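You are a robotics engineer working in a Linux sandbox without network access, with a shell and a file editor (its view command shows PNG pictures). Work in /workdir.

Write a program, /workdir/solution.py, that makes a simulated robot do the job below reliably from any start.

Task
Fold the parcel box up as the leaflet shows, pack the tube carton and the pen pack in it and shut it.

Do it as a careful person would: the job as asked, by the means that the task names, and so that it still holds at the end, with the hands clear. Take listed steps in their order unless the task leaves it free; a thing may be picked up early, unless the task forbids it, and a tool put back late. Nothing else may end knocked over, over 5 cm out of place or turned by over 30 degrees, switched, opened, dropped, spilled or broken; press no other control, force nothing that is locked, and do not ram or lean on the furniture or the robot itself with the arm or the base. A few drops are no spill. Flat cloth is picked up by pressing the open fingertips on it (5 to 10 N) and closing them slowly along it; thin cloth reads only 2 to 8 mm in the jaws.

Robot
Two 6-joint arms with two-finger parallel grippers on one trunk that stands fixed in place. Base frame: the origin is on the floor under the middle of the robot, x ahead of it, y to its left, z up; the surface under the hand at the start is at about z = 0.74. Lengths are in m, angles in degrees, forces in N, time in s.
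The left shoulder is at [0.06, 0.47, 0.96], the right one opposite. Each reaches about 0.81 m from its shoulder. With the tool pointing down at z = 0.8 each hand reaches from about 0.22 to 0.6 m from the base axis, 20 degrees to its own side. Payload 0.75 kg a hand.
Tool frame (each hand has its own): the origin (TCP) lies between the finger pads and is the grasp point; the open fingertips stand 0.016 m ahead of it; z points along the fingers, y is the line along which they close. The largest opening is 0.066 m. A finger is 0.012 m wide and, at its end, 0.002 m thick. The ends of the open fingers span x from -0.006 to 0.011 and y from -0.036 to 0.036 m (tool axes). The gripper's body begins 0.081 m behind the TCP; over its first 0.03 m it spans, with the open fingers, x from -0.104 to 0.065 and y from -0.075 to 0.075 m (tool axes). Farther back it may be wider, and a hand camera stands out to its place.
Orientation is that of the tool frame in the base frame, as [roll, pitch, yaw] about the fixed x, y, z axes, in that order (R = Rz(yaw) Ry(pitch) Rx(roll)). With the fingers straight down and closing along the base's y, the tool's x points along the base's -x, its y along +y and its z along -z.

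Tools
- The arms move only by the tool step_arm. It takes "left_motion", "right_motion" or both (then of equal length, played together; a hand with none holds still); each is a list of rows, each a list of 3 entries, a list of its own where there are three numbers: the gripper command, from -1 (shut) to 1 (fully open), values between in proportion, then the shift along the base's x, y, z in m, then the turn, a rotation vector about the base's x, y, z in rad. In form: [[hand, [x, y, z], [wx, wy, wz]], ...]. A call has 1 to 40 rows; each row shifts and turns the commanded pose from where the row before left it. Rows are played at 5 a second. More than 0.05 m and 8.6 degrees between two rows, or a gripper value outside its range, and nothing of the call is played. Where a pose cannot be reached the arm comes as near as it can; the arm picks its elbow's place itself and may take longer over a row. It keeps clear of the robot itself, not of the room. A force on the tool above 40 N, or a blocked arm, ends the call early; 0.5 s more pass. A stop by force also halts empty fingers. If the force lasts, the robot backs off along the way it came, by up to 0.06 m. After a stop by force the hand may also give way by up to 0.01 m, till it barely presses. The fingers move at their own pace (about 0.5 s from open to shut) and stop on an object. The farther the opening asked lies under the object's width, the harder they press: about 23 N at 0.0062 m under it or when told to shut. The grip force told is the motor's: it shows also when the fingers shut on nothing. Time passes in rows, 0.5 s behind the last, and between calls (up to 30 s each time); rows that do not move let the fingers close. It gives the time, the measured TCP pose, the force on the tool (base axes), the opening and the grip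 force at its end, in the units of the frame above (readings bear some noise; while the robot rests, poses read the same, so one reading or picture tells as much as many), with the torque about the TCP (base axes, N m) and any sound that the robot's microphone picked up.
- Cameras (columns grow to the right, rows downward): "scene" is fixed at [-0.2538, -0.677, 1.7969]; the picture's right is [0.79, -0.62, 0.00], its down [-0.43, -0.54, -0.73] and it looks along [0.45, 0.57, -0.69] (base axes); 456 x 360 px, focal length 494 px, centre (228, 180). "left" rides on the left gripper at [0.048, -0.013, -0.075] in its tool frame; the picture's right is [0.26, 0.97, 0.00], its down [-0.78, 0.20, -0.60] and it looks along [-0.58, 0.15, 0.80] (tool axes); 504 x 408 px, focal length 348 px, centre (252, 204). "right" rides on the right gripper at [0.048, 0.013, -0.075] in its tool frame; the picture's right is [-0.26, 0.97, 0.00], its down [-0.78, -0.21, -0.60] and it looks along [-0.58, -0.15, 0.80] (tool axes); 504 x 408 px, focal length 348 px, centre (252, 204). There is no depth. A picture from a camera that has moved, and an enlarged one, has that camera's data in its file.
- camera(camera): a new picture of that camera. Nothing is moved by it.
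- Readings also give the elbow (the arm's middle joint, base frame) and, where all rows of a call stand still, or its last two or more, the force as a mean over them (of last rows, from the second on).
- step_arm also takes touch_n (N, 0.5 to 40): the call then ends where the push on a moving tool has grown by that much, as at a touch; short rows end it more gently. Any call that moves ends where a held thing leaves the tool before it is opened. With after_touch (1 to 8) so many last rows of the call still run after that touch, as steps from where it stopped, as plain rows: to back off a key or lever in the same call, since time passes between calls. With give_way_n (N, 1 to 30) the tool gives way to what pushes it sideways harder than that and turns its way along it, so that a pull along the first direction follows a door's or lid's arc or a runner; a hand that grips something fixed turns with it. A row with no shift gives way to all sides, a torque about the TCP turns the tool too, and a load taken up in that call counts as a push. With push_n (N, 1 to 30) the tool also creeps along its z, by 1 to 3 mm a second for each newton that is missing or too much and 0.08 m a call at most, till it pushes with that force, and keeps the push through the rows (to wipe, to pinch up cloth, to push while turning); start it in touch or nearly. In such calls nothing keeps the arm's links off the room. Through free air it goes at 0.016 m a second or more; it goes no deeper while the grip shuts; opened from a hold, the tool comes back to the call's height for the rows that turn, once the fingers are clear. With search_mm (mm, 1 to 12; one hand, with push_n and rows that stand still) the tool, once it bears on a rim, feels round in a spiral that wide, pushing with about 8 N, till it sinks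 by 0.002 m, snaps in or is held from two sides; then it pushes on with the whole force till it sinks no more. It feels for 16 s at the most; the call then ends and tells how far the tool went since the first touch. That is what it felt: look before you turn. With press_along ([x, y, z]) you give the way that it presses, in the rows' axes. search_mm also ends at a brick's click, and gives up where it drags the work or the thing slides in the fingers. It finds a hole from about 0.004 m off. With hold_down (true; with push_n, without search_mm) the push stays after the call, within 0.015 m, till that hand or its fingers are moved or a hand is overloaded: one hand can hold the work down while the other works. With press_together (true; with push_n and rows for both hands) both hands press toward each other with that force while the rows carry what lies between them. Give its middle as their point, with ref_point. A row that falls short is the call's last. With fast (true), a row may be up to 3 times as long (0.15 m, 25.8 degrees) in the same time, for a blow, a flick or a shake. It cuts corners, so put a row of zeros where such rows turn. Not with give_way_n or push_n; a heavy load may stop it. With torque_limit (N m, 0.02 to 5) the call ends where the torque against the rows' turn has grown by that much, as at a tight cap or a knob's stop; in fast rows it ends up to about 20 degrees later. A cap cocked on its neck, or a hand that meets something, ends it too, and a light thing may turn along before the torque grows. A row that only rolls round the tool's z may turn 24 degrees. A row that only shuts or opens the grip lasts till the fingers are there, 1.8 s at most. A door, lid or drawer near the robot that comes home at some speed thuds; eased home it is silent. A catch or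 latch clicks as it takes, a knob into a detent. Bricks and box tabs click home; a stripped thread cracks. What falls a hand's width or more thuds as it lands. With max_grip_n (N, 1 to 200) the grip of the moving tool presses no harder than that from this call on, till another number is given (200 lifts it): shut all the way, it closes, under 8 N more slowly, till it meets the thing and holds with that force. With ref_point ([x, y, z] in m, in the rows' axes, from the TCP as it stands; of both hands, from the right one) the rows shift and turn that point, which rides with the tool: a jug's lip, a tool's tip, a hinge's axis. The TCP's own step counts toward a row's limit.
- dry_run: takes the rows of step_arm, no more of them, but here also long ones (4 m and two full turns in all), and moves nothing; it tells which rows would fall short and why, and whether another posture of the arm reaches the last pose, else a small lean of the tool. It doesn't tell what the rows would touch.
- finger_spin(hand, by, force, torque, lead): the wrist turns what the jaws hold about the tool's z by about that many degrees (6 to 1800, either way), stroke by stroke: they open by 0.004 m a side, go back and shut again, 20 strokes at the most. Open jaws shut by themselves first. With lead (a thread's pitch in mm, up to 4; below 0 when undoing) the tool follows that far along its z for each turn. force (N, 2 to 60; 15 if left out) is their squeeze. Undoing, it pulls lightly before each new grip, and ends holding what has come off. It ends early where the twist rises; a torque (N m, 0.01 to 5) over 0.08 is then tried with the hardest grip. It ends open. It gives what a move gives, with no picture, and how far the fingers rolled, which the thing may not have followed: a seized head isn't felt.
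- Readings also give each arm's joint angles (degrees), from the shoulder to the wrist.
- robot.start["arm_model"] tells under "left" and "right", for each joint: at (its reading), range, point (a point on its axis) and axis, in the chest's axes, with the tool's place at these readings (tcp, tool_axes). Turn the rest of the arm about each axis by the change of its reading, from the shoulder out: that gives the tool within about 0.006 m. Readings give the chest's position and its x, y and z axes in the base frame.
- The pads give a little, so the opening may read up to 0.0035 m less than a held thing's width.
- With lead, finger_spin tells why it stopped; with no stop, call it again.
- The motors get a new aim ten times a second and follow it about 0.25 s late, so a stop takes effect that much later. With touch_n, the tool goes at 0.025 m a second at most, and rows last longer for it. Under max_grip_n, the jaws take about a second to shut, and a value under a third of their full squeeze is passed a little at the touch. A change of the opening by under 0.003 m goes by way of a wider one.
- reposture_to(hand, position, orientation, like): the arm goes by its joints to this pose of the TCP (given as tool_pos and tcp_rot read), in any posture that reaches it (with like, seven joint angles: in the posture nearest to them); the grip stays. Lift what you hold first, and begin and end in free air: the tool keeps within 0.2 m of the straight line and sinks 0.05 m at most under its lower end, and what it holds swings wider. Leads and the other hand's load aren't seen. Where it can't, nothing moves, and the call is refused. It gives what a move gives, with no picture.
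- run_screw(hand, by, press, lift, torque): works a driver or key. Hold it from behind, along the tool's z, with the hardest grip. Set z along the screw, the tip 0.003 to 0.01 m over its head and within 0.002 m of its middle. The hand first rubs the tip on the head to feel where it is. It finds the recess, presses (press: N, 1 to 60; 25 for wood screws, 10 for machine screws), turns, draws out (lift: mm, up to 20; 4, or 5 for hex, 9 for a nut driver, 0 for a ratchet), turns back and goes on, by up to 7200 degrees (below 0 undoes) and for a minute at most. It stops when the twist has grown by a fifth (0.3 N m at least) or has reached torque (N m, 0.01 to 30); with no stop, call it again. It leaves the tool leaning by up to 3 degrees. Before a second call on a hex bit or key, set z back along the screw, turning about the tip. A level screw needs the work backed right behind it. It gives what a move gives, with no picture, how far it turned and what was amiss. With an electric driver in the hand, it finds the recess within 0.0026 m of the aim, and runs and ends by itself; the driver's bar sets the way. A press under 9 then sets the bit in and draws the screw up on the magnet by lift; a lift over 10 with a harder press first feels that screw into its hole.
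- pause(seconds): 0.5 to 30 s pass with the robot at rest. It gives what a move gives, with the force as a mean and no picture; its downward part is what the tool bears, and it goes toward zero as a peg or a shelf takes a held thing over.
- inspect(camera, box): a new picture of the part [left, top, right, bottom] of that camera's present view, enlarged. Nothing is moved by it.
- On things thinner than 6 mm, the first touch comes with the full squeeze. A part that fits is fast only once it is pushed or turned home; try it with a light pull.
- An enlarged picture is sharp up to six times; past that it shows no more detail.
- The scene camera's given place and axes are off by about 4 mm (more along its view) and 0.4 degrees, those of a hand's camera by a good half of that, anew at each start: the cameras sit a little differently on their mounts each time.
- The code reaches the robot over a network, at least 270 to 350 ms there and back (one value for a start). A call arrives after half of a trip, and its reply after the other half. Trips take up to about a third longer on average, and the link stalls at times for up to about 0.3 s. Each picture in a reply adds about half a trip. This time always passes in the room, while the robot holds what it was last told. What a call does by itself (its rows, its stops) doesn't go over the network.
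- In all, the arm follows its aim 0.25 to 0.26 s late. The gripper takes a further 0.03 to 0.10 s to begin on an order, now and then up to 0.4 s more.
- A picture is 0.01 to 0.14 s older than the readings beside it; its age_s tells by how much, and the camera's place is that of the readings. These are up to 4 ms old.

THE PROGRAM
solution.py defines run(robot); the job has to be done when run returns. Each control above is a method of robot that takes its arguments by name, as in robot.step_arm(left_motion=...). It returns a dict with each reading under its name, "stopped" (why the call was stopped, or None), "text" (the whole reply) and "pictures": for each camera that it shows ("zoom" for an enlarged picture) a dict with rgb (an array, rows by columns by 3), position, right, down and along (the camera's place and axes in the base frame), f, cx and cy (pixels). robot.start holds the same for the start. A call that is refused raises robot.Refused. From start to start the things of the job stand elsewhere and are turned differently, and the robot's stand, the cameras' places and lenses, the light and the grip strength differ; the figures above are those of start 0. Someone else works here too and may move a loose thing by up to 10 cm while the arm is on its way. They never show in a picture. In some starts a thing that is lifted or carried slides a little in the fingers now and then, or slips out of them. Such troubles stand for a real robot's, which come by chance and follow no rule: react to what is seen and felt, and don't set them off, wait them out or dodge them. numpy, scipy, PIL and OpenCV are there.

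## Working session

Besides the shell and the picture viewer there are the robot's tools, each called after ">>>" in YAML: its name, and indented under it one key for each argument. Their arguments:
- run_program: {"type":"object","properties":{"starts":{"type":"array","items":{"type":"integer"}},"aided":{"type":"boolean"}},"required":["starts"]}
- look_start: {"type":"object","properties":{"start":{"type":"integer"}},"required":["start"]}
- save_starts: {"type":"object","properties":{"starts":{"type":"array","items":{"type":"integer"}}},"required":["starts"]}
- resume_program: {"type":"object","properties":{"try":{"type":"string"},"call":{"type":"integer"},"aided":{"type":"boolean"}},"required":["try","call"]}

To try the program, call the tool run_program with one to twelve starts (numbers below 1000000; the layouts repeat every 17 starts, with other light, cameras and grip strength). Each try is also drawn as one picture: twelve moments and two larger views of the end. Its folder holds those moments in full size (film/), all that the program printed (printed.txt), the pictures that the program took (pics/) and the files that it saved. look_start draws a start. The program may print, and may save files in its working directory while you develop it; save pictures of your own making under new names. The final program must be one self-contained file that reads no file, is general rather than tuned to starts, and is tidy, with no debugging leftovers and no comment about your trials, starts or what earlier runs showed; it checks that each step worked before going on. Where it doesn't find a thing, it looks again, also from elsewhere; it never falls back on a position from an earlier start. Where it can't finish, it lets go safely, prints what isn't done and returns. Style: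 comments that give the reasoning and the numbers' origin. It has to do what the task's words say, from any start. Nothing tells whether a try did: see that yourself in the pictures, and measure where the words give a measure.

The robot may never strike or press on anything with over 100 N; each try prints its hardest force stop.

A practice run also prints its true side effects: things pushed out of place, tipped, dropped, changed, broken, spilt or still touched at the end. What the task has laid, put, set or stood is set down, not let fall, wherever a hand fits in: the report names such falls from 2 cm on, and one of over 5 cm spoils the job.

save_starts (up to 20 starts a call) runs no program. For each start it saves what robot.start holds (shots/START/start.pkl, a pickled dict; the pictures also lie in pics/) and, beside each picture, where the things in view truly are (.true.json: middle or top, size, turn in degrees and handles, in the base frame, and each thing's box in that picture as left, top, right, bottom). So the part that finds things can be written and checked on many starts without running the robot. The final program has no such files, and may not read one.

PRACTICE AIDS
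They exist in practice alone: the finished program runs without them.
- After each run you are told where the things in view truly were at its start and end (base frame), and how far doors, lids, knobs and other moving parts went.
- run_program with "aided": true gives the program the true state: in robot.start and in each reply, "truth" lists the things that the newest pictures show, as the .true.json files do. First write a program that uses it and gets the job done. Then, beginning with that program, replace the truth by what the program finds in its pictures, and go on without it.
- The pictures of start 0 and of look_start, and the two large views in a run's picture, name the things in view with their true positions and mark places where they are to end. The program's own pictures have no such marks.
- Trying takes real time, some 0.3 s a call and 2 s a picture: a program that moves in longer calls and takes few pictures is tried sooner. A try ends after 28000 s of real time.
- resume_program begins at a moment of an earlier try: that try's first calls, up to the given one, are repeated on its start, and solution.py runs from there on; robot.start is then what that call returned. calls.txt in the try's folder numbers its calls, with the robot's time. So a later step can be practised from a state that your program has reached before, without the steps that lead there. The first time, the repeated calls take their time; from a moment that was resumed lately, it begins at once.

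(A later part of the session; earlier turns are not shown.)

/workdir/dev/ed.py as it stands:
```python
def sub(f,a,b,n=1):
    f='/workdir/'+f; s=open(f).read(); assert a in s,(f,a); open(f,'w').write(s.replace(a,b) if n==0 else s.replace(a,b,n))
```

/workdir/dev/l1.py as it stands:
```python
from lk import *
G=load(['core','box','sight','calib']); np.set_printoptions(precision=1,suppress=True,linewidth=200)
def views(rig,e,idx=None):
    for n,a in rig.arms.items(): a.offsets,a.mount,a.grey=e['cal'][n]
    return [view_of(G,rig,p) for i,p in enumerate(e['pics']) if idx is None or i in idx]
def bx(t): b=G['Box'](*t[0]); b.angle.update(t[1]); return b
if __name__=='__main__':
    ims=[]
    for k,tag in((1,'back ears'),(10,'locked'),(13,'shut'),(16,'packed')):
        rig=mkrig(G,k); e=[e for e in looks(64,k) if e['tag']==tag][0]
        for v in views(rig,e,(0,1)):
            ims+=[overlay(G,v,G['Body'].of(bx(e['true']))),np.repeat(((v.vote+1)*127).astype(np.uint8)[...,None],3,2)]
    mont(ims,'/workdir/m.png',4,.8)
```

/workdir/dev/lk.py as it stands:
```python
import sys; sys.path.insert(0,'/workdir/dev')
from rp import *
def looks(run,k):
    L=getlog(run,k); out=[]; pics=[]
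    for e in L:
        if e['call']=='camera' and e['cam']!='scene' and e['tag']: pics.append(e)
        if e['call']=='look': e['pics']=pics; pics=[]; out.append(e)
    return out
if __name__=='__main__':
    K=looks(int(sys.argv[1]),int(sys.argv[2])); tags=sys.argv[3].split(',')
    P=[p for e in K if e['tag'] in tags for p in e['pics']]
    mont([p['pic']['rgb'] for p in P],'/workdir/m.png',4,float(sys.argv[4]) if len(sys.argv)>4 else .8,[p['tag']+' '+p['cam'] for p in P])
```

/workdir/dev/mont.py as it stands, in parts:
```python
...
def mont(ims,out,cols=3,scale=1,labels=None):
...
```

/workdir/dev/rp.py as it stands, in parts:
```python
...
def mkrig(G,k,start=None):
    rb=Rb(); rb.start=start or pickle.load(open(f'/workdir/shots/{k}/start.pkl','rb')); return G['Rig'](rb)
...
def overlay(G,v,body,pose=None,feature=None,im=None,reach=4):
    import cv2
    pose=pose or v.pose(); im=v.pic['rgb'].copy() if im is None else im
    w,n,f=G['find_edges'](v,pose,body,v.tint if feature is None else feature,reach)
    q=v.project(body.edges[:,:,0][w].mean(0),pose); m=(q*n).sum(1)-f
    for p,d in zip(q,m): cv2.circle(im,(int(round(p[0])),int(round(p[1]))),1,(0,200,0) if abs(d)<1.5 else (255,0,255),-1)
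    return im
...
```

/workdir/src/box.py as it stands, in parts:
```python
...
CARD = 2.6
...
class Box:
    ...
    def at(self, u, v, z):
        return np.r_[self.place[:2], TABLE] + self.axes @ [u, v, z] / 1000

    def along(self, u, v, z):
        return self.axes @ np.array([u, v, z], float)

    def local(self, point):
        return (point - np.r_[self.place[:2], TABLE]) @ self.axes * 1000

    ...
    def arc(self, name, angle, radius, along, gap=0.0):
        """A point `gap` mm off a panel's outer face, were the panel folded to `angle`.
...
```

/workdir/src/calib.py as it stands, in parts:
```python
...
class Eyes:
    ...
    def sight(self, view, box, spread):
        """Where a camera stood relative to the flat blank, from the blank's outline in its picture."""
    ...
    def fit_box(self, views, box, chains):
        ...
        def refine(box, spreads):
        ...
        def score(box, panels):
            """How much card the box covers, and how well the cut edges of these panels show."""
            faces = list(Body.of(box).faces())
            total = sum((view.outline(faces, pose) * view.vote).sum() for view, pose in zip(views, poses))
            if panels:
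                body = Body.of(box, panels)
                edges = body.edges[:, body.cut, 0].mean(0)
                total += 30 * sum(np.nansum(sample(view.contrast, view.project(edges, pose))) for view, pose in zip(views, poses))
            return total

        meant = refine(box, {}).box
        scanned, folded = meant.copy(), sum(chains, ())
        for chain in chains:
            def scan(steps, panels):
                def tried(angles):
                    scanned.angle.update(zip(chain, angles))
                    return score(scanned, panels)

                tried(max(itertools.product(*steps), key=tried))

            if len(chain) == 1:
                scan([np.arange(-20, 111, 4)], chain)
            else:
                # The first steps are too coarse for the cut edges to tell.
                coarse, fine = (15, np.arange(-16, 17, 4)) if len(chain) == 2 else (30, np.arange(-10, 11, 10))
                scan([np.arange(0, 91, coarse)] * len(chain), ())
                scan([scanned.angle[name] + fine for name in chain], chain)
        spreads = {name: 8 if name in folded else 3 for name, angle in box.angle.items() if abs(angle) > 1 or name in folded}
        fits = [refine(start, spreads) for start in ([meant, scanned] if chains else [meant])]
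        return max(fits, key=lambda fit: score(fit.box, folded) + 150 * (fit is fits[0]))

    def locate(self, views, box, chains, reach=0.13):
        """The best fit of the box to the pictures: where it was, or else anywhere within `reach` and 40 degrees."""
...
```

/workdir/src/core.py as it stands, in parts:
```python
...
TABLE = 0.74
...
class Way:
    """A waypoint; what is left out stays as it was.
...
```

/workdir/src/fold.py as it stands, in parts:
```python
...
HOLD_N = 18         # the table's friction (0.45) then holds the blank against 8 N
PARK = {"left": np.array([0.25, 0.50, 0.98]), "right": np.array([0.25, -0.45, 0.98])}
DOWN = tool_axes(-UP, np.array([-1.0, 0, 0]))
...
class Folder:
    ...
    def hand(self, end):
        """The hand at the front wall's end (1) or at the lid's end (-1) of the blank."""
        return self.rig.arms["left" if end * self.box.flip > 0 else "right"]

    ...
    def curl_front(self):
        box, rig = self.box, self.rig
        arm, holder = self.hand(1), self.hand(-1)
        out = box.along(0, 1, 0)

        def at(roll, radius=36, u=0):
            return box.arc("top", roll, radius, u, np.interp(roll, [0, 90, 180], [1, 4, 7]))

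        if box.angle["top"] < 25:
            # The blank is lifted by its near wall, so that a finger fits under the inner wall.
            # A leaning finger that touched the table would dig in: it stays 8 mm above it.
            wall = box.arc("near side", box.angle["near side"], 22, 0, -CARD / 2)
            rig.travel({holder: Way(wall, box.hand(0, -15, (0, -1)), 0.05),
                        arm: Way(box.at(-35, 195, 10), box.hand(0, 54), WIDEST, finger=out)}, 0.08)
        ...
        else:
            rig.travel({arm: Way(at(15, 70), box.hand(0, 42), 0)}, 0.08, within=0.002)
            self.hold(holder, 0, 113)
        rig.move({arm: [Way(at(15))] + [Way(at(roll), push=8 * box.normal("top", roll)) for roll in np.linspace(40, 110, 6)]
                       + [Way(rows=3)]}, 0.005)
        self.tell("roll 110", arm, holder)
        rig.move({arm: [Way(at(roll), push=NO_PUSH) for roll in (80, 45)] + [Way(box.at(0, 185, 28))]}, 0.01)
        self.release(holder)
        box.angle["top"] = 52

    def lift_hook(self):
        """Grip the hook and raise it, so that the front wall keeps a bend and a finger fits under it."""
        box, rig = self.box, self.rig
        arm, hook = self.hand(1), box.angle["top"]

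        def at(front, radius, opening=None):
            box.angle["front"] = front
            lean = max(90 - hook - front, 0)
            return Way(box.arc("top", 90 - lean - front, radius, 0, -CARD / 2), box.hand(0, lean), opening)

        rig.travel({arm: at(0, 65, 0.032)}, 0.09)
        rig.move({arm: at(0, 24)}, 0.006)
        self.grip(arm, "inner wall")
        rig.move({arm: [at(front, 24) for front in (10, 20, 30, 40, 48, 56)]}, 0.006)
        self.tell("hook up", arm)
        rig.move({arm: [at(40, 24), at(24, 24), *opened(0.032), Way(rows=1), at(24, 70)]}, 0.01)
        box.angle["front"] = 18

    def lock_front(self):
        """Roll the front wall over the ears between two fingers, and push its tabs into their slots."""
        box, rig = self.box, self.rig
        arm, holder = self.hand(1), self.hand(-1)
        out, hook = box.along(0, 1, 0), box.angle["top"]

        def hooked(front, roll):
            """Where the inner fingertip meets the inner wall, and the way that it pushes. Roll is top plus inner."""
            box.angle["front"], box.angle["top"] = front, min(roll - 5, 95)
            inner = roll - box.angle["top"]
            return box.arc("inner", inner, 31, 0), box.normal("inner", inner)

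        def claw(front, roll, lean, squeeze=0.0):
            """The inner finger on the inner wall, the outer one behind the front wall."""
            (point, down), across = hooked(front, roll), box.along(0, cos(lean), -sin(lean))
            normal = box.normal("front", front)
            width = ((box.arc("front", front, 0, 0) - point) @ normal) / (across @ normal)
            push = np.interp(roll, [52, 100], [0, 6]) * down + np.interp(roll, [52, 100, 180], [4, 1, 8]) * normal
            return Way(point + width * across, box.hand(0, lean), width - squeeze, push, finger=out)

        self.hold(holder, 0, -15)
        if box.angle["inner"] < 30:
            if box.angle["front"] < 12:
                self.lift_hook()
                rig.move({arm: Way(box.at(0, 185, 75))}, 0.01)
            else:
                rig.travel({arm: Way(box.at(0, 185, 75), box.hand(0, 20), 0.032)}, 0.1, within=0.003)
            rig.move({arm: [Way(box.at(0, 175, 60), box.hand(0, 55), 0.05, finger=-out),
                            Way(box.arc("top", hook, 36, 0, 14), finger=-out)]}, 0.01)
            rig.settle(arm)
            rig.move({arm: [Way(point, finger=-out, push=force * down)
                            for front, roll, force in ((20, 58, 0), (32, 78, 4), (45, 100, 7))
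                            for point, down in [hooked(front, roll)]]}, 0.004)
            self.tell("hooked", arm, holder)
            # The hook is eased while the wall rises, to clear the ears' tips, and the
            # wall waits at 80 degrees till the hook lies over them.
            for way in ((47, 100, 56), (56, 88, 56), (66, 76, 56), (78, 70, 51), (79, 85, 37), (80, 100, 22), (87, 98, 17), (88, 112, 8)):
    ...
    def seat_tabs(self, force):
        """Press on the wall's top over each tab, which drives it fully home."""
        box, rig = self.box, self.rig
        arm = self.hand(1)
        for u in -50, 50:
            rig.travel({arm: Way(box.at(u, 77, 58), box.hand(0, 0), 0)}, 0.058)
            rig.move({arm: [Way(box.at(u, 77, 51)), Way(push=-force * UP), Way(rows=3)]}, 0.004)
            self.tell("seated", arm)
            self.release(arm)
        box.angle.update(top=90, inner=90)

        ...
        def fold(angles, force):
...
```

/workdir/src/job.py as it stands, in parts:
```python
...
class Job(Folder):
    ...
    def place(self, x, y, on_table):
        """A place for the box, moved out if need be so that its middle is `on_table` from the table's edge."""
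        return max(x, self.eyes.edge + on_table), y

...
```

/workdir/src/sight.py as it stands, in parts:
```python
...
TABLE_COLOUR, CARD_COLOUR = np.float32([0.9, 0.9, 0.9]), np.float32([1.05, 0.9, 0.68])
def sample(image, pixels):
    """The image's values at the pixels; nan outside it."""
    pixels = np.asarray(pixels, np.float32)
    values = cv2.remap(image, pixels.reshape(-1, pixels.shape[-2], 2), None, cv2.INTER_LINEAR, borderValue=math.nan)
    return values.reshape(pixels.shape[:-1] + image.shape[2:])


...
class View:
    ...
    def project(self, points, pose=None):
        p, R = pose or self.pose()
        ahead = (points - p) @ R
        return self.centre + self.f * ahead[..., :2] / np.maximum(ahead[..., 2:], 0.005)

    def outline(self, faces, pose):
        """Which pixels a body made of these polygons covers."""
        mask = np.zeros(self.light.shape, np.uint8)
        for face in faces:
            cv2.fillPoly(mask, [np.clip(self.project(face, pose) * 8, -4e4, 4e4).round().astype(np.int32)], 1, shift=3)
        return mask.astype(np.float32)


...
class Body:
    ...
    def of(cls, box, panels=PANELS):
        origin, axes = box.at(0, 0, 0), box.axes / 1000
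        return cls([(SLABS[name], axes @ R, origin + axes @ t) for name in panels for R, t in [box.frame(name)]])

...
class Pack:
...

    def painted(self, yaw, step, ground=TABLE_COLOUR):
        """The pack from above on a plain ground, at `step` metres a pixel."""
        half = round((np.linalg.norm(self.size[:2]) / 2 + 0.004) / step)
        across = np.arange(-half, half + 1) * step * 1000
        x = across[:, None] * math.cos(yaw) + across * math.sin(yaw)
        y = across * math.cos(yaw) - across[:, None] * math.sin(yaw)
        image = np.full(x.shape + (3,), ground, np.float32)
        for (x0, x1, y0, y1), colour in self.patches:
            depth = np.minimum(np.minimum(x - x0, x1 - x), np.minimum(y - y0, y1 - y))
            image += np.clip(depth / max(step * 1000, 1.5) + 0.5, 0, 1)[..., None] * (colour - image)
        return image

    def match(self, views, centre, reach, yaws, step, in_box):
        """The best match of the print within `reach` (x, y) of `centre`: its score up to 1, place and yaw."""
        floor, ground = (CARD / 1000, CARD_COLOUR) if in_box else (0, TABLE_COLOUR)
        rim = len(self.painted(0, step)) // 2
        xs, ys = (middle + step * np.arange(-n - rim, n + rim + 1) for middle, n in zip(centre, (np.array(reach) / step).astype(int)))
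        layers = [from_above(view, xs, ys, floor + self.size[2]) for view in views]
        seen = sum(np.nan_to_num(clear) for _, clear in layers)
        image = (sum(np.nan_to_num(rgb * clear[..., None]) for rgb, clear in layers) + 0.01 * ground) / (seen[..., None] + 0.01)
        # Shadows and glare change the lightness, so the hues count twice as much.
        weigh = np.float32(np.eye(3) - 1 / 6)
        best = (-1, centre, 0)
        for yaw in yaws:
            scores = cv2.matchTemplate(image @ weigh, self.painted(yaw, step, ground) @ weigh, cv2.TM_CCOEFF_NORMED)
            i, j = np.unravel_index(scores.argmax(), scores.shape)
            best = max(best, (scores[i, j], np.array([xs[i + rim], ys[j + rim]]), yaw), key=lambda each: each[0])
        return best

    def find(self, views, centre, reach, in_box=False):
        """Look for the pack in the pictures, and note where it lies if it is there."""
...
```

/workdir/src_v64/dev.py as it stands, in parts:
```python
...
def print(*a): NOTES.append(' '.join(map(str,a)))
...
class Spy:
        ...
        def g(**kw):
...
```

```bash
cd /workdir/dev; cat > l4.py <<'E'
"""false-positive test: pictures of the stage before, angles meant by the next stage"""
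from l1 import *
EDGE={1:.2575,10:.17,13:.2575,16:.205}
N={'dragged':[({'near side':87,'near front ear':-5},[('near side','near front ear'),('near front ear',),('near back ear',)])],
'near side':[({'far side':87,'far front ear':-5},[('far side','far front ear'),('far front ear',),('far back ear',)])],
'far side':[({'near front ear':83,'far front ear':83},None),({'near back ear':83,'far back ear':83},None)],
'back ears':[({'top':52},None)],'hook':[(dict(front=90,top=85,inner=95),[('front','top','inner')])],'locked':[({'back':8},None)],
'back bent':[({'near wing':98},None),({'far wing':98},None)],'far wing':[({'flap':66},None)],'flap':[(dict(back=38,lid=8),[('back','lid')])],'packed':[(dict(back=88,lid=93,flap=85),[('back','lid'),('flap',)])]}
for k in eval(sys.argv[1]):
    rig=mkrig(G,k); print('start',k); E=G['Eyes'](rig); rig.edge=EDGE[k]
    for e in looks(64,k):
      for meant,ch in N.get(e['tag'],[]):
        if len(sys.argv)>2 and e['tag'] not in sys.argv[2]: continue
        t=bx(e['true']); g=bx(e['true']); g.angle.update(meant); ch=ch or [(n,) for n in meant]; ps=list(dict.fromkeys(sum(ch,()))); out=[]
        for idx in (0,1),None:
            f=E.locate(views(rig,e,idx),g,ch)
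            out.append(f"{[round(f.box.angle[p]) for p in ps]} ±{np.array([f.doubts[p] for p in ps])} {f.share:.2f}")
        print(f"{e['tag']:11s}",[round(t.angle[p]) for p in ps],' | '.join(out))
E
python3 l4.py "[1,10]" > /tmp/a.txt & python3 l4.py "[13,16]" > /tmp/b.txt; wait; cat /tmp/a.txt /tmp/b.txt
```

```text
start 1
dragged     [0, 0, 0] [0, 1, 0] ±[2.2 1.8 2. ] 1.00 | [0, 1, 0] ±[2.2 1.8 2. ] 1.00
dragged     [0, 0, 0] [0, 1, 1] ±[2.3 2.4 1.9] 0.99 | [0, 1, 1] ±[2.3 2.4 1.9] 0.99
dragged     [0, 0, 0] [-1, 1, 2] ±[2.3 1.9 2.5] 0.98 | [-1, 1, 2] ±[2.3 1.9 2.5] 0.98
near side   [0, 0, 0] [2, -1, -1] ±[1.8 1.5 2. ] 0.99 | [0, 0, 0] ±[1.  1.3 1.6] 0.98
dragged     [88, -5, -19] [87, -7, -20] ±[0.7 2.4 1.3] 0.96 | [87, -7, -20] ±[0.7 2.4 1.3] 0.96
far side    [-5, -5] [-4, -8] ±[1.8 1.2] 0.93 | [-5, -7] ±[0.8 0.8] 0.95
far side    [-19, -1] [-20, 1] ±[1.2 1.3] 0.93 | [-20, 0] ±[1.1 1. ] 0.94
back ears   [0] [1] ±[1.1] 0.96 | [0] ±[0.8] 0.96
hook        [0, 53, 1] [1, 0, 60] ±[3.9 6.3 6.6] 0.92 | [1, 0, 60] ±[3.9 6.3 6.6] 0.92
locked      [0] [0] ±[0.2] 0.98 | [0] ±[0.2] 0.98
back bent   [0] [0] ±[3.1] 0.96 | [0] ±[3.3] 0.95
back bent   [0] [-1] ±[2.3] 0.96 | [0] ±[1.7] 0.95
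far wing    [1] [0] ±[3.] 0.97 | [1] ±[2.7] 0.96
flap        [6, -1] [6, -1] ±[1.7 2.3] 0.94 | [7, -3] ±[1.6 2.2] 0.94
packed      [38, 8, 64] [42, 3, 64] ±[2.3 3.  2. ] 0.90 | [37, 10, 62] ±[1.2 1.5 1.7] 0.93
start 10
dragged     [0, 0, 0] [1, -1, -1] ±[2.2 1.9 2.6] 1.00 | [1, -1, -1] ±[2.2 1.9 2.6] 1.00
dragged     [0, 0, 0] [2, -1, -1] ±[2.5 2.  2.7] 1.00 | [2, -1, -1] ±[2.5 2.  2.7] 1.00
dragged     [0, 0, 0] [2, -1, -1] ±[2.4 2.1 2.7] 1.00 | [2, -1, -1] ±[2.4 2.1 2.7] 1.00
near side   [0, 0, 0] [1, -1, -1] ±[1.6 1.4 1.8] 1.00 | [0, 0, 0] ±[0.9 1.2 1.5] 0.99
dragged     [88, -5, -16] [86, -4, -15] ±[0.6 1.5 0.9] 0.99 | [86, -4, -15] ±[0.6 1.5 0.9] 0.99
far side    [-5, -6] [-4, -6] ±[1.6 1.1] 1.00 | [-4, -7] ±[1.4 0.8] 0.99
far side    [-15, -1] [-15, -2] ±[1.  1.3] 1.00 | [-15, -2] ±[0.9 1. ] 1.00
back ears   [0] [0] ±[1.1] 0.99 | [0] ±[0.8] 0.99
hook        [0, 51, 1] [1, -10, 70] ±[3.9 6.5 6.7] 0.94 | [1, -10, 70] ±[3.9 6.5 6.7] 0.94
locked      [0] [0] ±[0.2] 1.00 | [0] ±[0.1] 0.99
back bent   [0] [4] ±[3.6] 0.97 | [3] ±[3.3] 0.97
back bent   [0] [3] ±[2.5] 0.99 | [1] ±[1.7] 0.98
start 13
dragged     [0, 0, 0] [1, 0, 0] ±[2.1 2.8 2.2] 0.99 | [1, 0, 0] ±[2.1 2.8 2.2] 0.99
dragged     [0, 0, 0] [0, 0, 0] ±[2.2 2.  2.4] 0.98 | [0, 0, 0] ±[2.2 2.  2.4] 0.98
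dragged     [0, 0, 0] [0, 0, 0] ±[2.1 1.9 2.2] 0.99 | [0, 0, 0] ±[2.1 1.9 2.2] 0.99
near side   [0, 0, 0] [1, -1, -1] ±[1.6 1.6 2. ] 1.00 | [1, 0, -1] ±[1.  1.4 1.5] 0.99
dragged     [87, -5, -13] [86, 92, -13] ±[0.7 8.  1. ] 0.93 | [86, 92, -13] ±[0.7 8.  1. ] 0.93
far side    [-5, -8] [96, -9] ±[8.  1.1] 0.93 | [-5, -10] ±[1.5 0.8] 0.99
far side    [-13, -1] [-13, -1] ±[1.  1.2] 0.99 | [-13, -1] ±[1.1 1. ] 0.98
back ears   [0] [0] ±[1.2] 0.96 | [0] ±[0.8] 0.97
hook        [0, 53, 1] [0, 10, 50] ±[4.1 6.4 6.7] 0.94 | [0, 10, 50] ±[4.1 6.4 6.7] 0.94
locked      [0] [0] ±[0.2] 0.98 | [0] ±[0.2] 0.99
back bent   [0] [3] ±[3.7] 0.98 | [1] ±[3.] 0.99
back bent   [0] [1] ±[2.7] 0.99 | [0] ±[1.7] 0.99
far wing    [1] [0] ±[3.1] 0.98 | [0] ±[2.7] 0.99
flap        [6, 0] [7, -2] ±[1.7 2.2] 0.98 | [8, -3] ±[1.3 1.7] 0.97
packed      [38, 8, 66] [41, 3, 67] ±[1.7 2.2 1.9] 0.90 | [38, 8, 66] ±[1.2 1.5 1.5] 0.95
start 16
dragged     [0, 0, 0] [0, 0, 0] ±[1.8 1.7 1.8] 1.00 | [0, 0, 0] ±[1.8 1.7 1.8] 1.00
dragged     [0, 0, 0] [1, -1, -1] ±[2.1 2.1 1.8] 1.00 | [1, -1, -1] ±[2.1 2.1 1.8] 1.00
dragged     [0, 0, 0] [0, 0, 0] ±[2.  1.7 1.8] 1.00 | [0, 0, 0] ±[2.  1.7 1.8] 1.00
near side   [0, 0, 0] [1, -1, 0] ±[1.7 1.7 2.1] 1.00 | [1, 0, 0] ±[0.9 1.1 1.5] 0.99
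dragged     [88, -5, -17] [85, -5, -16] ±[0.6 2.  0.9] 0.98 | [85, -5, -16] ±[0.6 2.  0.9] 0.98
dragged     [88, -5, -17] [85, -5, -16] ±[0.6 1.9 0.8] 0.97 | [85, -5, -16] ±[0.6 1.9 0.8] 0.97
dragged     [88, -5, -17] [86, -5, -16] ±[0.6 2.1 0.9] 0.98 | [86, -5, -16] ±[0.6 2.1 0.9] 0.98
far side    [-5, -8] [-5, -9] ±[1.8 1.3] 0.99 | [-5, -9] ±[1.7 1. ] 0.99
far side    [-17, 0] [-16, -1] ±[0.8 1.3] 0.99 | [-16, -2] ±[0.8 1.1] 0.98
back ears   [0] [-1] ±[1.1] 0.94 | [-1] ±[0.9] 0.99
hook        [0, 53, 1] [1, 10, 100] ±[6.9 7.6 7.5] 0.95 | [1, 10, 100] ±[6.9 7.6 7.5] 0.95
locked      [0] [0] ±[0.2] 1.00 | [0] ±[0.1] 1.00
back bent   [0] [1] ±[4.] 0.98 | [1] ±[3.4] 0.99
back bent   [0] [1] ±[2.4] 0.99 | [0] ±[1.7] 0.99
far wing    [1] [-2] ±[3.8] 0.97 | [0] ±[3.1] 0.99
flap        [7, -1] [9, -4] ±[1.6 2.2] 0.98 | [9, -4] ±[1.3 1.8] 0.98
packed      [39, 7, 68] [39, 7, 70] ±[2.  2.6 1.5] 0.97 | [37, 9, 69] ±[1.1 1.4 1.4] 0.96
```

```bash
cd /workdir/dev; cat > l5.py <<'E'
from l1 import *
rig=mkrig(G,13); rig.edge=.2575
e=[e for e in looks(64,13) if e['tag']=='far side'][0]
ims=[]
for v in views(rig,e,(0,1)):
    ims+=[overlay(G,v,G['Body'].of(bx(e['true']))),np.repeat(((v.vote+1)*127).astype(np.uint8)[...,None],3,2),np.repeat((np.nan_to_num(v.contrast)*255).astype(np.uint8)[...,None],3,2)]
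mont(ims,'/workdir/m.png',3,1)
E
python3 l5.py
```

```text
(no output)
```

View /workdir/m.png

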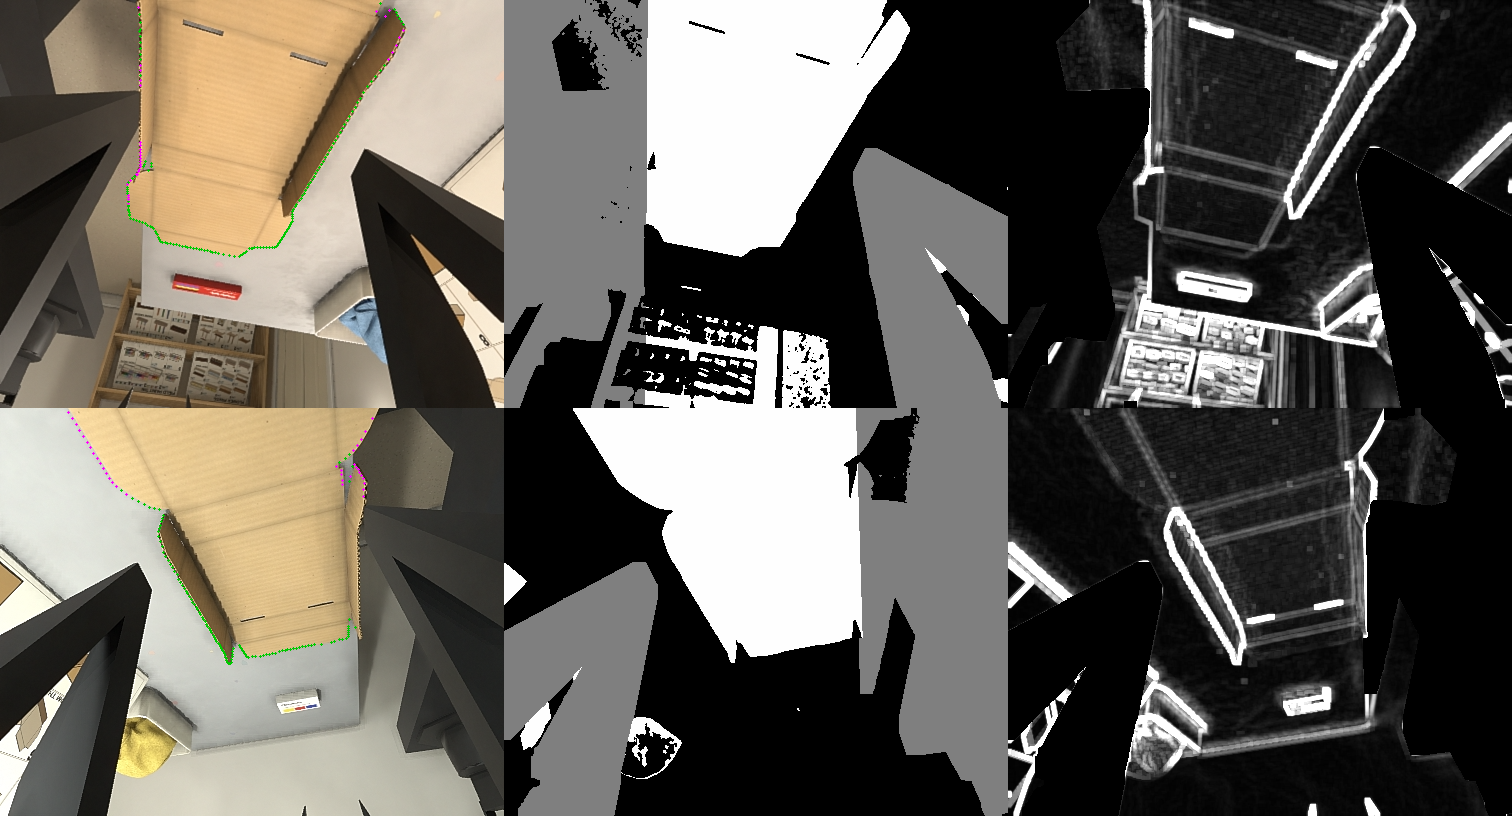

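```bash
cd /workdir; python3 - <<'E'
import sys; sys.path.insert(0,'dev')
from ed import sub
f='src/calib.py'
sub(f,'''                total += 30 * sum(np.nansum(sample(view.contrast, view.project(edges, pose))) for view, pose in zip(views, poses))
''','''                raised = edges[:, 2] > TABLE + 0.008     # lower down, the slots and creases look like edges
                total += 30 * sum(np.nansum(raised * sample(view.contrast, view.project(edges, pose))) for view, pose in zip(views, poses))
''')
sub(f,'score(fit.box, folded) + 150 * (fit is fits[0])','score(fit.box, folded) + 15 * fit.matched + 100 * (fit is fits[0])')
f='src/fold.py'
sub(f,'''        out, hook = box.along(0, 1, 0), box.angle["top"]

        def hooked''','''        out = box.along(0, 1, 0)

        def hooked''')
sub(f,'''        if box.angle["inner"] < 30:
''','''        if box.angle["front"] < 35 or box.angle["top"] + box.angle["inner"] < 85:
            box.angle.update(top=HOOK, inner=0)
''')
sub(f,'Way(box.arc("top", hook, 36, 0, 14), finger=-out)','Way(box.arc("top", HOOK, 36, 0, 14), finger=-out)')
sub(f,'box.angle["top"] = 52','box.angle["top"] = HOOK')
sub(f,'''        arm, hook = self.hand(1), box.angle["top"]
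''','''        arm = self.hand(1)
''')
sub(f,'lean = max(90 - hook - front, 0)','lean = max(90 - HOOK - front, 0)')
sub(f,'''PARK = {''','''HOOK = 52           # where the crease under the front wall's top rests after 110 degrees
PARK = {''')
E
cd dev; python3 l4.py "[13,16]" > /tmp/b.txt &  (cd /workdir/dev; python3 l2.py "[1,13]" ok > /tmp/a.txt); wait; cat /tmp/a.txt /tmp/b.txt | cut -c1-170
```

```text
start 1
near side   [89, -5, -5, -19] [86, -5, -5, -19] ±[0.8 1.7 1.7 1.1] 0.96 | [87, -5, -5, -19] ±[0.7 1.1 1.1 1. ] 0.95
far side    [82, -5, -5, -1] [82, -7, -7, 0] ±[1.  1.2 1.2 1.3] 0.93 | [82, -6, -6, 0] ±[0.7 0.8 0.8 1. ] 0.95
front ears  [83, 82] [85, 85] ±[7.8 6.5] 0.95 | [85, 85] ±[8.  4.2] 0.95
back ears   [82, 81] [85, 85] ±[8.  7.8] 0.96 | [85, 85] ±[8.  7.8] 0.94
hook        [53] [48] ±[3.9] 0.97 | [48] ±[3.9] 0.97
locked      [89, 80, 99] [90, 80, -10] ±[1.1 8.  8. ] 0.98 | [91, 52, 20] ±[0.8 4.2 7.8] 0.95
back bent   [8] [8] ±[0.2] 0.96 | [8] ±[0.2] 0.96
near wing   [18] [0] ±[5.9] 0.89 | [0] ±[5.6] 0.92
far wing    [102] [99] ±[1.3] 0.98 | [100] ±[0.9] 0.97
flap        [64] [70] ±[6.5] 0.93 | [63] ±[1.2] 0.95
back up     [38, 8] [42, 4] ±[2.1 2.7] 0.89 | [37, 10] ±[1.2 1.5] 0.94
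shut        [51, 45, 65] [58, 40, 74] ±[1.8 1.6 2.2] 0.82 | [53, 44, 67] ±[1.  0.9 1.5] 0.93
start 13
near side   [87, -5, -5, -13] [85, -5, -5, -13] ±[0.7 1.6 1.6 1.5] 0.99 | [85, -4, -4, -13] ±[0.7 1.3 1.3 1.4] 0.99
far side    [82, -8, -8, -1] [81, -9, -9, -1] ±[0.8 1.1 1.1 1.2] 0.99 | [81, -9, -9, -1] ±[0.6 0.8 0.8 1. ] 0.98
front ears  [83, 83] [85, 86] ±[8.  6.4] 0.96 | [85, 87] ±[8.  4.1] 0.97
back ears   [82, 82] [85, 85] ±[8.  7.8] 0.97 | [85, 86] ±[8.  7.7] 0.96
hook        [53] [49] ±[3.5] 0.97 | [49] ±[3.5] 0.97
locked      [89, 80, 99] [89, 90, 90] ±[1.1 7.9 8. ] 0.98 | [91, 70, 40] ±[0.9 8.  8. ] 0.97
back bent   [8] [8] ±[0.2] 0.98 | [8] ±[0.2] 0.99
near wing   [11] [0] ±[5.1] 0.93 | [0] ±[5.] 0.95
far wing    [102] [99] ±[1.2] 0.99 | [100] ±[0.9] 0.99
flap        [66] [70] ±[6.5] 0.99 | [65] ±[0.9] 0.98
back up     [38, 8] [41, 4] ±[1.6 2.1] 0.91 | [38, 8] ±[1.1 1.4] 0.96
shut        [51, 45, 67] [53, 44, 69] ±[1.2 1.1 1.8] 0.96 | [52, 45, 68] ±[0.8 0.8 1.3] 0.97
start 13
dragged     [0, 0, 0] [3, 111, -1] ±[4.1 2.6 2.8] 0.91 | [3, 111, -1] ±[4.1 2.6 2.8] 0.91
dragged     [0, 0, 0] [0, 0, 11] ±[2.1 1.8 6.2] 0.96 | [0, 0, 11] ±[2.1 1.8 6.2] 0.96
dragged     [0, 0, 0] [0, 0, 11] ±[2.  1.8 7.6] 0.97 | [0, 0, 11] ±[2.  1.8 7.6] 0.97
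near side   [0, 0, 0] [1, 0, 0] ±[1.6 1.4 1.9] 1.00 | [1, 0, -1] ±[1.  1.4 1.5] 0.99
dragged     [87, -5, -13] [86, -5, -13] ±[0.6 2.1 1. ] 0.97 | [86, -5, -13] ±[0.6 2.1 1. ] 0.97
far side    [-5, -8] [-2, -9] ±[6.3 1.1] 0.98 | [-5, -10] ±[1.5 0.8] 0.99
far side    [-13, -1] [-13, -1] ±[1.  1.2] 0.99 | [-13, -1] ±[1.1 1. ] 0.98
back ears   [0] [0] ±[1.2] 0.96 | [0] ±[0.8] 0.97
hook        [0, 53, 1] [0, 10, 50] ±[4.1 6.4 6.7] 0.94 | [0, 10, 50] ±[4.1 6.4 6.7] 0.94
locked      [0] [0] ±[0.2] 0.98 | [0] ±[0.2] 0.99
back bent   [0] [3] ±[3.7] 0.98 | [1] ±[3.] 0.99
back bent   [0] [1] ±[2.7] 0.99 | [0] ±[1.7] 0.99
far wing    [1] [0] ±[3.1] 0.98 | [0] ±[2.7] 0.99
flap        [6, 0] [7, -2] ±[1.7 2.2] 0.98 | [8, -3] ±[1.3 1.8] 0.97
packed      [38, 8, 66] [41, 3, 67] ±[1.7 2.2 1.9] 0.90 | [38, 8, 66] ±[1.2 1.5 1.5] 0.95
start 16
dragged     [0, 0, 0] [0, 0, 0] ±[1.8 1.7 1.8] 1.00 | [0, 0, 0] ±[1.8 1.7 1.8] 1.00
dragged     [0, 0, 0] [1, -1, -1] ±[2.1 2.1 1.8] 1.00 | [1, -1, -1] ±[2.1 2.1 1.8] 1.00
dragged     [0, 0, 0] [0, 0, 0] ±[2.  1.7 1.8] 1.00 | [0, 0, 0] ±[2.  1.7 1.8] 1.00
near side   [0, 0, 0] [0, 0, 9] ±[1.7 1.9 6.6] 0.96 | [0, 0, 0] ±[0.9 1.  1.5] 0.99
dragged     [88, -5, -17] [85, -5, -16] ±[0.6 2.  0.9] 0.98 | [85, -5, -16] ±[0.6 2.  0.9] 0.98
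dragged     [88, -5, -17] [85, -5, -16] ±[0.6 1.9 0.8] 0.97 | [85, -5, -16] ±[0.6 1.9 0.8] 0.97
dragged     [88, -5, -17] [86, -6, -16] ±[0.6 1.6 0.8] 0.98 | [86, -6, -16] ±[0.6 1.6 0.8] 0.98
far side    [-5, -8] [-4, -9] ±[1.7 1.3] 0.99 | [-4, -9] ±[1.8 1. ] 0.99
far side    [-17, 0] [-16, -1] ±[0.8 1.3] 0.99 | [-16, -2] ±[0.8 1.1] 0.98
back ears   [0] [-1] ±[1.1] 0.94 | [-1] ±[0.9] 0.99
hook        [0, 53, 1] [7, -10, 80] ±[5.7 8.  8. ] 0.98 | [7, -10, 80] ±[5.7 8.  8. ] 0.98
locked      [0] [0] ±[0.2] 1.00 | [0] ±[0.1] 1.00
back bent   [0] [1] ±[4.] 0.98 | [1] ±[3.4] 0.99
back bent   [0] [1] ±[2.4] 0.99 | [0] ±[1.7] 0.99
far wing    [1] [-2] ±[3.8] 0.97 | [0] ±[3.1] 0.99
flap        [7, -1] [9, -4] ±[1.6 2.2] 0.98 | [10, -5] ±[1.4 1.8] 0.98
packed      [39, 7, 68] [39, 7, 70] ±[2.  2.6 1.5] 0.97 | [37, 9, 69] ±[1.1 1.4 1.4] 0.96
```

```bash
cd /workdir; python3 - <<'E'
import sys; sys.path.insert(0,'dev')
from ed import sub
f='src/calib.py'
sub(f,'''                raised = edges[:, 2] > TABLE + 0.008     # lower down, the slots and creases look like edges
                total += 30 * sum(np.nansum(raised * sample(view.contrast, view.project(edges, pose))) for view, pose in zip(views, poses))
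''','''                total += 30 * sum(np.nansum(sample(contrast, view.project(edges, pose)))
                                  for view, pose, contrast in zip(views, poses, contrasts))
''')
sub(f,'''        meant = refine(box, {}).box
''','''        meant = refine(box, {}).box
        # The tabs' slots would pass for the edges of ears.
        slots = [np.array([meant.at(s * u, v, CARD) for u, v in ((27, 66), (74, 66), (74, 83), (27, 83))]) for s in (-1, 1)]
        contrasts = [view.contrast * (1 - view.outline(slots, pose)) for view, pose in zip(views, poses)]
''')
E
cd dev; python3 l4.py "[13,16,1]" > /tmp/b.txt &  (cd /workdir/dev; python3 l2.py "[1,13]" ok > /tmp/a.txt; python3 l2.py "[13,16]" bad >> /tmp/a.txt); wait; cat /tmp/a.txt /tmp/b.txt | cut -c1-150 | grep -v "back bent\|wing\|locked"
```

```text
start 1
near side   [89, -5, -5, -19] [86, -5, -5, -19] ±[0.8 1.7 1.7 1.1] 0.96 | [87, -5, -5, -19] ±[0.7 1.1 1.1 1. ] 0.95
far side    [82, -5, -5, -1] [82, -7, -7, 0] ±[1.  1.2 1.2 1.3] 0.93 | [82, -6, -6, 0] ±[0.7 0.8 0.8 1. ] 0.95
front ears  [83, 82] [85, 85] ±[7.8 6.5] 0.95 | [80, 84] ±[7.9 4.2] 0.94
back ears   [82, 81] [85, 85] ±[8.  7.8] 0.96 | [85, 85] ±[8.  7.8] 0.94
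hook        [53] [48] ±[3.9] 0.97 | [48] ±[3.9] 0.97
flap        [64] [70] ±[6.5] 0.93 | [63] ±[1.2] 0.95
back up     [38, 8] [42, 4] ±[2.1 2.7] 0.89 | [37, 10] ±[1.2 1.5] 0.94
shut        [51, 45, 65] [58, 40, 74] ±[1.8 1.6 2.2] 0.82 | [53, 44, 67] ±[1.  0.9 1.5] 0.93
start 13
near side   [87, -5, -5, -13] [85, -5, -5, -14] ±[0.7 1.9 1.9 1.4] 1.00 | [85, -4, -4, -13] ±[0.7 1.3 1.3 1.4] 0.99
far side    [82, -8, -8, -1] [81, -9, -9, -1] ±[0.8 1.1 1.1 1.2] 0.99 | [81, -9, -9, -1] ±[0.6 0.8 0.8 1. ] 0.98
front ears  [83, 83] [85, 86] ±[8.  6.4] 0.96 | [80, 85] ±[7.6 4.8] 0.97
back ears   [82, 82] [85, 85] ±[8.  7.8] 0.97 | [85, 86] ±[8.  7.7] 0.96
hook        [53] [49] ±[3.5] 0.97 | [49] ±[3.5] 0.97
flap        [66] [70] ±[6.5] 0.99 | [65] ±[0.9] 0.98
back up     [38, 8] [41, 4] ±[1.6 2.1] 0.91 | [38, 8] ±[1.1 1.4] 0.96
shut        [51, 45, 67] [53, 44, 69] ±[1.2 1.1 1.8] 0.96 | [52, 45, 68] ±[0.8 0.8 1.3] 0.97
start 13
near side   [87, -5, -5, -13] [85, -5, -5, -13] ±[0.7 1.9 1.9 1.4] 0.99 | [85, -4, -4, -13] ±[0.7 1.3 1.3 1.4] 0.99
far side    [82, -8, -8, -1] [81, -9, -9, -1] ±[0.8 1.1 1.1 1.2] 0.99 | [81, -10, -10, -1] ±[0.6 0.8 0.8 1. ] 0.98
front ears  [83, 83] [84, 85] ±[8.  6.5] 0.96 | [80, 83] ±[7.6 5.9] 0.97
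back ears   [82, 82] [80, 84] ±[8.  7.8] 0.96 | [80, 85] ±[8.  7.8] 0.96
hook        [53] [48] ±[3.5] 0.97 | [48] ±[3.5] 0.97
flap        [66] [37] ±[5.9] 0.99 | [65] ±[0.9] 0.98
back up     [38, 8] [41, 4] ±[1.6 2.1] 0.91 | [38, 8] ±[1.1 1.5] 0.96
shut        [51, 45, 67] [29, 76, 19] ±[1.2 2.2 5.5] 0.66 | [28, 77, 14] ±[0.9 1.7 4.7] 0.66
start 16
near side   [88, -5, -5, -17] [86, -5, -5, -16] ±[0.6 1.4 1.4 1. ] 0.99 | [86, -5, -5, -16] ±[0.5 1.2 1.2 1. ] 0.99
far side    [83, -8, -8, 0] [82, -9, -9, -1] ±[0.9 1.3 1.3 1.3] 0.99 | [82, -9, -9, -2] ±[0.6 1.  1.  1.1] 0.99
front ears  [83, 83] [84, 85] ±[7.9 6. ] 0.97 | [84, 86] ±[7.9 5.4] 0.99
back ears   [83, 82] [80, 80] ±[8.  7.9] 0.97 | [80, 85] ±[7.9 7.9] 0.99
hook        [53] [3] ±[8.] 0.99 | [3] ±[8.] 0.99
flap        [68] [22] ±[5.6] 0.97 | [66] ±[0.9] 0.99
back up     [39, 7] [38, 8] ±[1.4 1.9] 0.97 | [37, 9] ±[1.1 1.4] 0.97
start 13
dragged     [0, 0, 0] [1, 0, 0] ±[2.1 2.8 2.2] 0.99 | [1, 0, 0] ±[2.1 2.8 2.2] 0.99
dragged     [0, 0, 0] [0, 0, 0] ±[2.2 2.  2.4] 0.98 | [0, 0, 0] ±[2.2 2.  2.4] 0.98
dragged     [0, 0, 0] [0, 0, 0] ±[2.1 1.9 2.2] 0.99 | [0, 0, 0] ±[2.1 1.9 2.2] 0.99
near side   [0, 0, 0] [1, -1, -1] ±[1.6 1.6 2. ] 1.00 | [1, 0, -1] ±[1.  1.4 1.5] 0.99
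dragged     [87, -5, -13] [86, -5, -13] ±[0.6 2.1 1. ] 0.97 | [86, -5, -13] ±[0.6 2.1 1. ] 0.97
far side    [-5, -8] [-2, -9] ±[6.3 1.1] 0.98 | [-5, -10] ±[1.5 0.8] 0.99
far side    [-13, -1] [-13, -1] ±[1.  1.2] 0.99 | [-13, -1] ±[1.1 1. ] 0.98
back ears   [0] [0] ±[1.2] 0.96 | [0] ±[0.8] 0.97
hook        [0, 53, 1] [0, 10, 50] ±[4.1 6.4 6.7] 0.94 | [0, 10, 50] ±[4.1 6.4 6.7] 0.94
flap        [6, 0] [7, -2] ±[1.7 2.2] 0.98 | [8, -3] ±[1.3 1.7] 0.97
packed      [38, 8, 66] [41, 3, 67] ±[1.7 2.2 1.9] 0.90 | [38, 8, 66] ±[1.2 1.5 1.5] 0.95
start 16
dragged     [0, 0, 0] [0, 0, 0] ±[1.8 1.7 1.8] 1.00 | [0, 0, 0] ±[1.8 1.7 1.8] 1.00
dragged     [0, 0, 0] [1, -1, -1] ±[2.1 2.1 1.8] 1.00 | [1, -1, -1] ±[2.1 2.1 1.8] 1.00
dragged     [0, 0, 0] [0, 0, 0] ±[2.  1.7 1.8] 1.00 | [0, 0, 0] ±[2.  1.7 1.8] 1.00
near side   [0, 0, 0] [1, -1, 0] ±[1.7 1.7 2.1] 1.00 | [1, 0, 0] ±[0.9 1.1 1.5] 0.99
dragged     [88, -5, -17] [85, -5, -16] ±[0.6 2.  0.9] 0.98 | [85, -5, -16] ±[0.6 2.  0.9] 0.98
dragged     [88, -5, -17] [85, -5, -16] ±[0.6 1.9 0.8] 0.97 | [85, -5, -16] ±[0.6 1.9 0.8] 0.97
dragged     [88, -5, -17] [86, -5, -16] ±[0.6 2.1 0.9] 0.98 | [86, -5, -16] ±[0.6 2.1 0.9] 0.98
far side    [-5, -8] [-5, -9] ±[1.8 1.3] 0.99 | [-5, -9] ±[1.7 1. ] 0.99
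far side    [-17, 0] [-16, -1] ±[0.8 1.3] 0.99 | [-16, -2] ±[0.8 1.1] 0.98
back ears   [0] [-1] ±[1.1] 0.94 | [-1] ±[0.9] 0.99
hook        [0, 53, 1] [1, 10, 100] ±[6.9 7.6 7.5] 0.95 | [1, 10, 100] ±[6.9 7.6 7.5] 0.95
flap        [7, -1] [9, -4] ±[1.6 2.2] 0.98 | [9, -4] ±[1.3 1.8] 0.98
packed      [39, 7, 68] [39, 7, 70] ±[2.  2.6 1.5] 0.97 | [37, 9, 69] ±[1.1 1.4 1.4] 0.96
start 1
dragged     [0, 0, 0] [0, 1, 0] ±[2.2 1.8 2. ] 1.00 | [0, 1, 0] ±[2.2 1.8 2. ] 1.00
dragged     [0, 0, 0] [0, 1, 1] ±[2.3 2.4 1.9] 0.99 | [0, 1, 1] ±[2.3 2.4 1.9] 0.99
dragged     [0, 0, 0] [-1, 1, 2] ±[2.3 1.9 2.5] 0.98 | [-1, 1, 2] ±[2.3 1.9 2.5] 0.98
near side   [0, 0, 0] [2, -1, -1] ±[1.8 1.5 2. ] 0.99 | [0, 0, 0] ±[1.  1.3 1.6] 0.98
dragged     [88, -5, -19] [87, -7, -20] ±[0.7 2.4 1.3] 0.96 | [87, -7, -20] ±[0.7 2.4 1.3] 0.96
far side    [-5, -5] [-4, -8] ±[1.8 1.2] 0.93 | [-5, -7] ±[0.8 0.8] 0.95
far side    [-19, -1] [-20, 1] ±[1.2 1.3] 0.93 | [-20, 0] ±[1.1 1. ] 0.94
back ears   [0] [1] ±[1.1] 0.96 | [0] ±[0.8] 0.96
hook        [0, 53, 1] [1, 0, 60] ±[3.9 6.3 6.6] 0.92 | [1, 0, 60] ±[3.9 6.3 6.6] 0.92
flap        [6, -1] [6, -1] ±[1.7 2.3] 0.94 | [7, -3] ±[1.6 2.2] 0.94
packed      [38, 8, 64] [42, 3, 64] ±[2.3 3.  2. ] 0.90 | [37, 10, 62] ±[1.2 1.5 1.7] 0.93
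```

```bash
cd /workdir/dev; cat > l6.py <<'E'
from l1 import *
import sys
for k in (1,13,16):
    rig=mkrig(G,k); rig.edge=.25
    e=[e for e in looks(64,k) if e['tag']=='packed'][0]; b=bx(e['true'])
    T={t['name']:t for p in e['pics'] for t in p['truth']}
    for idx in (0,1),(2,3),None:
      V=views(rig,e,idx)
      for p in G['packs']():
        t=T[p.name]; ok=p.find(V,b.place[:2],(.09,.09),in_box=True)
        print(k,idx,p.name,round(p.score,2),ok and (b.local(np.r_[p.centre,.74])[:2], round(np.degrees(p.yaw))),b.local(np.array(t['centre'])),round(t['yaw']))
    e=[e for e in looks(64,k) if e['tag']=='back up'][0]; b=bx(e['true']); V=views(rig,e,(0,1))
    print('empty',[(p.find(V,b.place[:2],(.09,.09),in_box=True),round(p.score,2)) for p in G['packs']()])
E
python3 l6.py
```

```text
1 (0, 1) tube carton 0.79 (array([ 3. , 19.4]), 0) [ 1.5 19.8 12. ] 0
1 (0, 1) pen pack 0.5 (array([ -1.4, -44.2]), 0) [ -2.5 -43.2  12. ] 0
1 (2, 3) tube carton 0.79 (array([ 2.2, 19.6]), 0) [ 1.5 19.8 12. ] 0
1 (2, 3) pen pack 0.45 False [ -2.5 -43.2  12. ] 0
1 None tube carton 0.8 (array([ 3. , 19.6]), 0) [ 1.5 19.8 12. ] 0
1 None pen pack 0.5 False [ -2.5 -43.2  12. ] 0
empty [(np.False_, np.float32(0.22)), (np.False_, np.float32(0.29))]
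13 (0, 1) tube carton 0.81 (array([ 1.8, 20.2]), 179) [-1.4 22.7 12. ] 179
13 (0, 1) pen pack 0.52 (array([  1.6, -46.4]), 179) [ -0.2 -42.3  12. ] 180
13 (2, 3) tube carton 0.76 (array([ 1.9, 19.4]), 179) [-1.4 22.7 12. ] 179
13 (2, 3) pen pack 0.48 False [ -0.2 -42.3  12. ] 180
13 None tube carton 0.8 (array([ 1.8, 20.2]), 179) [-1.4 22.7 12. ] 179
13 None pen pack 0.53 (array([  1.6, -46.4]), 179) [ -0.2 -42.3  12. ] 180
empty [(np.False_, np.float32(0.21)), (np.False_, np.float32(0.28))]
16 (0, 1) tube carton 0.79 (array([  0.2, -35.2]), 179) [  0.8 -34.6  12. ] 179
16 (0, 1) pen pack 0.47 False [-1.1 26.4 12. ] 179
16 (2, 3) tube carton 0.79 (array([  0.2, -35.2]), 179) [  0.8 -34.6  12. ] 179
16 (2, 3) pen pack 0.4 False [-1.1 26.4 12. ] 179
16 None tube carton 0.79 (array([  0.2, -35.2]), 179) [  0.8 -34.6  12. ] 179
16 None pen pack 0.45 False [-1.1 26.4 12. ] 179
empty [(np.False_, np.float32(0.21)), (np.False_, np.float32(0.28))]
```

```bash
cd /workdir; python3 -c "import cv2; print(cv2.__version__)"; python3 - <<'E'
import sys; sys.path.insert(0,'dev')
from ed import sub
f='src/sight.py'
sub(f,'''    def painted(self, yaw, step, ground=TABLE_COLOUR):
        """The pack from above on a plain ground, at `step` metres a pixel."""
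        half = round((np.linalg.norm(self.size[:2]) / 2 + 0.004) / step)''','''    def painted(self, yaw, step, ground=TABLE_COLOUR):
        """The pack from above on a plain ground, at `step` metres a pixel, and a mask of it with 10 mm of the ground."""
        half = round((np.linalg.norm(self.size[:2]) / 2 + 0.01) / step)''')
sub(f,'''(colour - image)
        return image
''','''(colour - image)
        return image, np.float32((np.abs(x) < 500 * self.size[0] + 10) & (np.abs(y) < 500 * self.size[1] + 10))
''')
sub(f,'rim = len(self.painted(0, step)) // 2','rim = len(self.painted(0, step)[0]) // 2')
sub(f,'''            scores = cv2.matchTemplate(image @ weigh, self.painted(yaw, step, ground) @ weigh, cv2.TM_CCOEFF_NORMED)
''','''            template, mask = self.painted(yaw, step, ground)
            scores = cv2.matchTemplate(image, template @ weigh, cv2.TM_CCOEFF_NORMED, mask=mask)
''')
sub(f,'''        weigh = np.float32(np.eye(3) - 1 / 6)
''','''        weigh = np.float32(np.eye(3) - 1 / 6)
        # A faint grain keeps blank parts from matching anything.
        image = np.float32(image @ weigh + 0.02 * (np.indices(seen.shape).sum(0) % 2)[..., None])
''')
E
cd dev; time python3 l6.py; cat lk.py | head -40
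```

```text
4.12.0
1 (0, 1) tube carton 0.83 (array([ 3. , 19.4]), 0) [ 1.5 19.8 12. ] 0
1 (0, 1) pen pack 0.58 (array([ -1.4, -44.2]), 0) [ -2.5 -43.2  12. ] 0
1 (2, 3) tube carton 0.83 (array([ 2.2, 19.6]), 0) [ 1.5 19.8 12. ] 0
1 (2, 3) pen pack 0.54 (array([ -1.4, -44.2]), 0) [ -2.5 -43.2  12. ] 0
1 None tube carton 0.83 (array([ 3. , 19.6]), 0) [ 1.5 19.8 12. ] 0
1 None pen pack 0.59 (array([ -2.2, -44.2]), 0) [ -2.5 -43.2  12. ] 0
empty [(np.False_, np.float32(0.24)), (np.False_, np.float32(0.27))]
13 (0, 1) tube carton 0.85 (array([ 1.9, 19.4]), 179) [-1.4 22.7 12. ] 179
13 (0, 1) pen pack 0.59 (array([  1.6, -46.4]), 179) [ -0.2 -42.3  12. ] 180
13 (2, 3) tube carton 0.8 (array([ 1.9, 19.4]), 179) [-1.4 22.7 12. ] 179
13 (2, 3) pen pack 0.52 (array([  3. , -45.6]), 180) [ -0.2 -42.3  12. ] 180
13 None tube carton 0.84 (array([ 1.9, 19.4]), 179) [-1.4 22.7 12. ] 179
13 None pen pack 0.59 (array([  1.6, -46.4]), 179) [ -0.2 -42.3  12. ] 180
empty [(np.False_, np.float32(0.24)), (np.False_, np.float32(0.25))]
16 (0, 1) tube carton 0.85 (array([  0.2, -35.2]), 179) [  0.8 -34.6  12. ] 179
16 (0, 1) pen pack 0.59 (array([-1. , 24.6]), 180) [-1.1 26.4 12. ] 179
16 (2, 3) tube carton 0.85 (array([  0.2, -35.2]), 179) [  0.8 -34.6  12. ] 179
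16 (2, 3) pen pack 0.48 False [-1.1 26.4 12. ] 179
16 None tube carton 0.85 (array([  0.2, -35.2]), 179) [  0.8 -34.6  12. ] 179
16 None pen pack 0.56 (array([-1. , 24.6]), 180) [-1.1 26.4 12. ] 179
empty [(np.False_, np.float32(0.25)), (np.False_, np.float32(0.28))]
import sys; sys.path.insert(0,'/workdir/dev')
from rp import *
def looks(run,k):
    L=getlog(run,k); out=[]; pics=[]
    for e in L:
        if e['call']=='camera' and e['cam']!='scene' and e['tag']: pics.append(e)
        if e['call']=='look': e['pics']=pics; pics=[]; out.append(e)
    return out
if __name__=='__main__':
    K=looks(int(sys.argv[1]),int(sys.argv[2])); tags=sys.argv[3].split(',')
    P=[p for e in K if e['tag'] in tags for p in e['pics']]
    mont([p['pic']['rgb'] for p in P],'/workdir/m.png',4,float(sys.argv[4]) if len(sys.argv)>4 else .8,[p['tag']+' '+p['cam'] for p in P])
real	0m19.343s
user	0m19.079s
sys	0m0.829s
```

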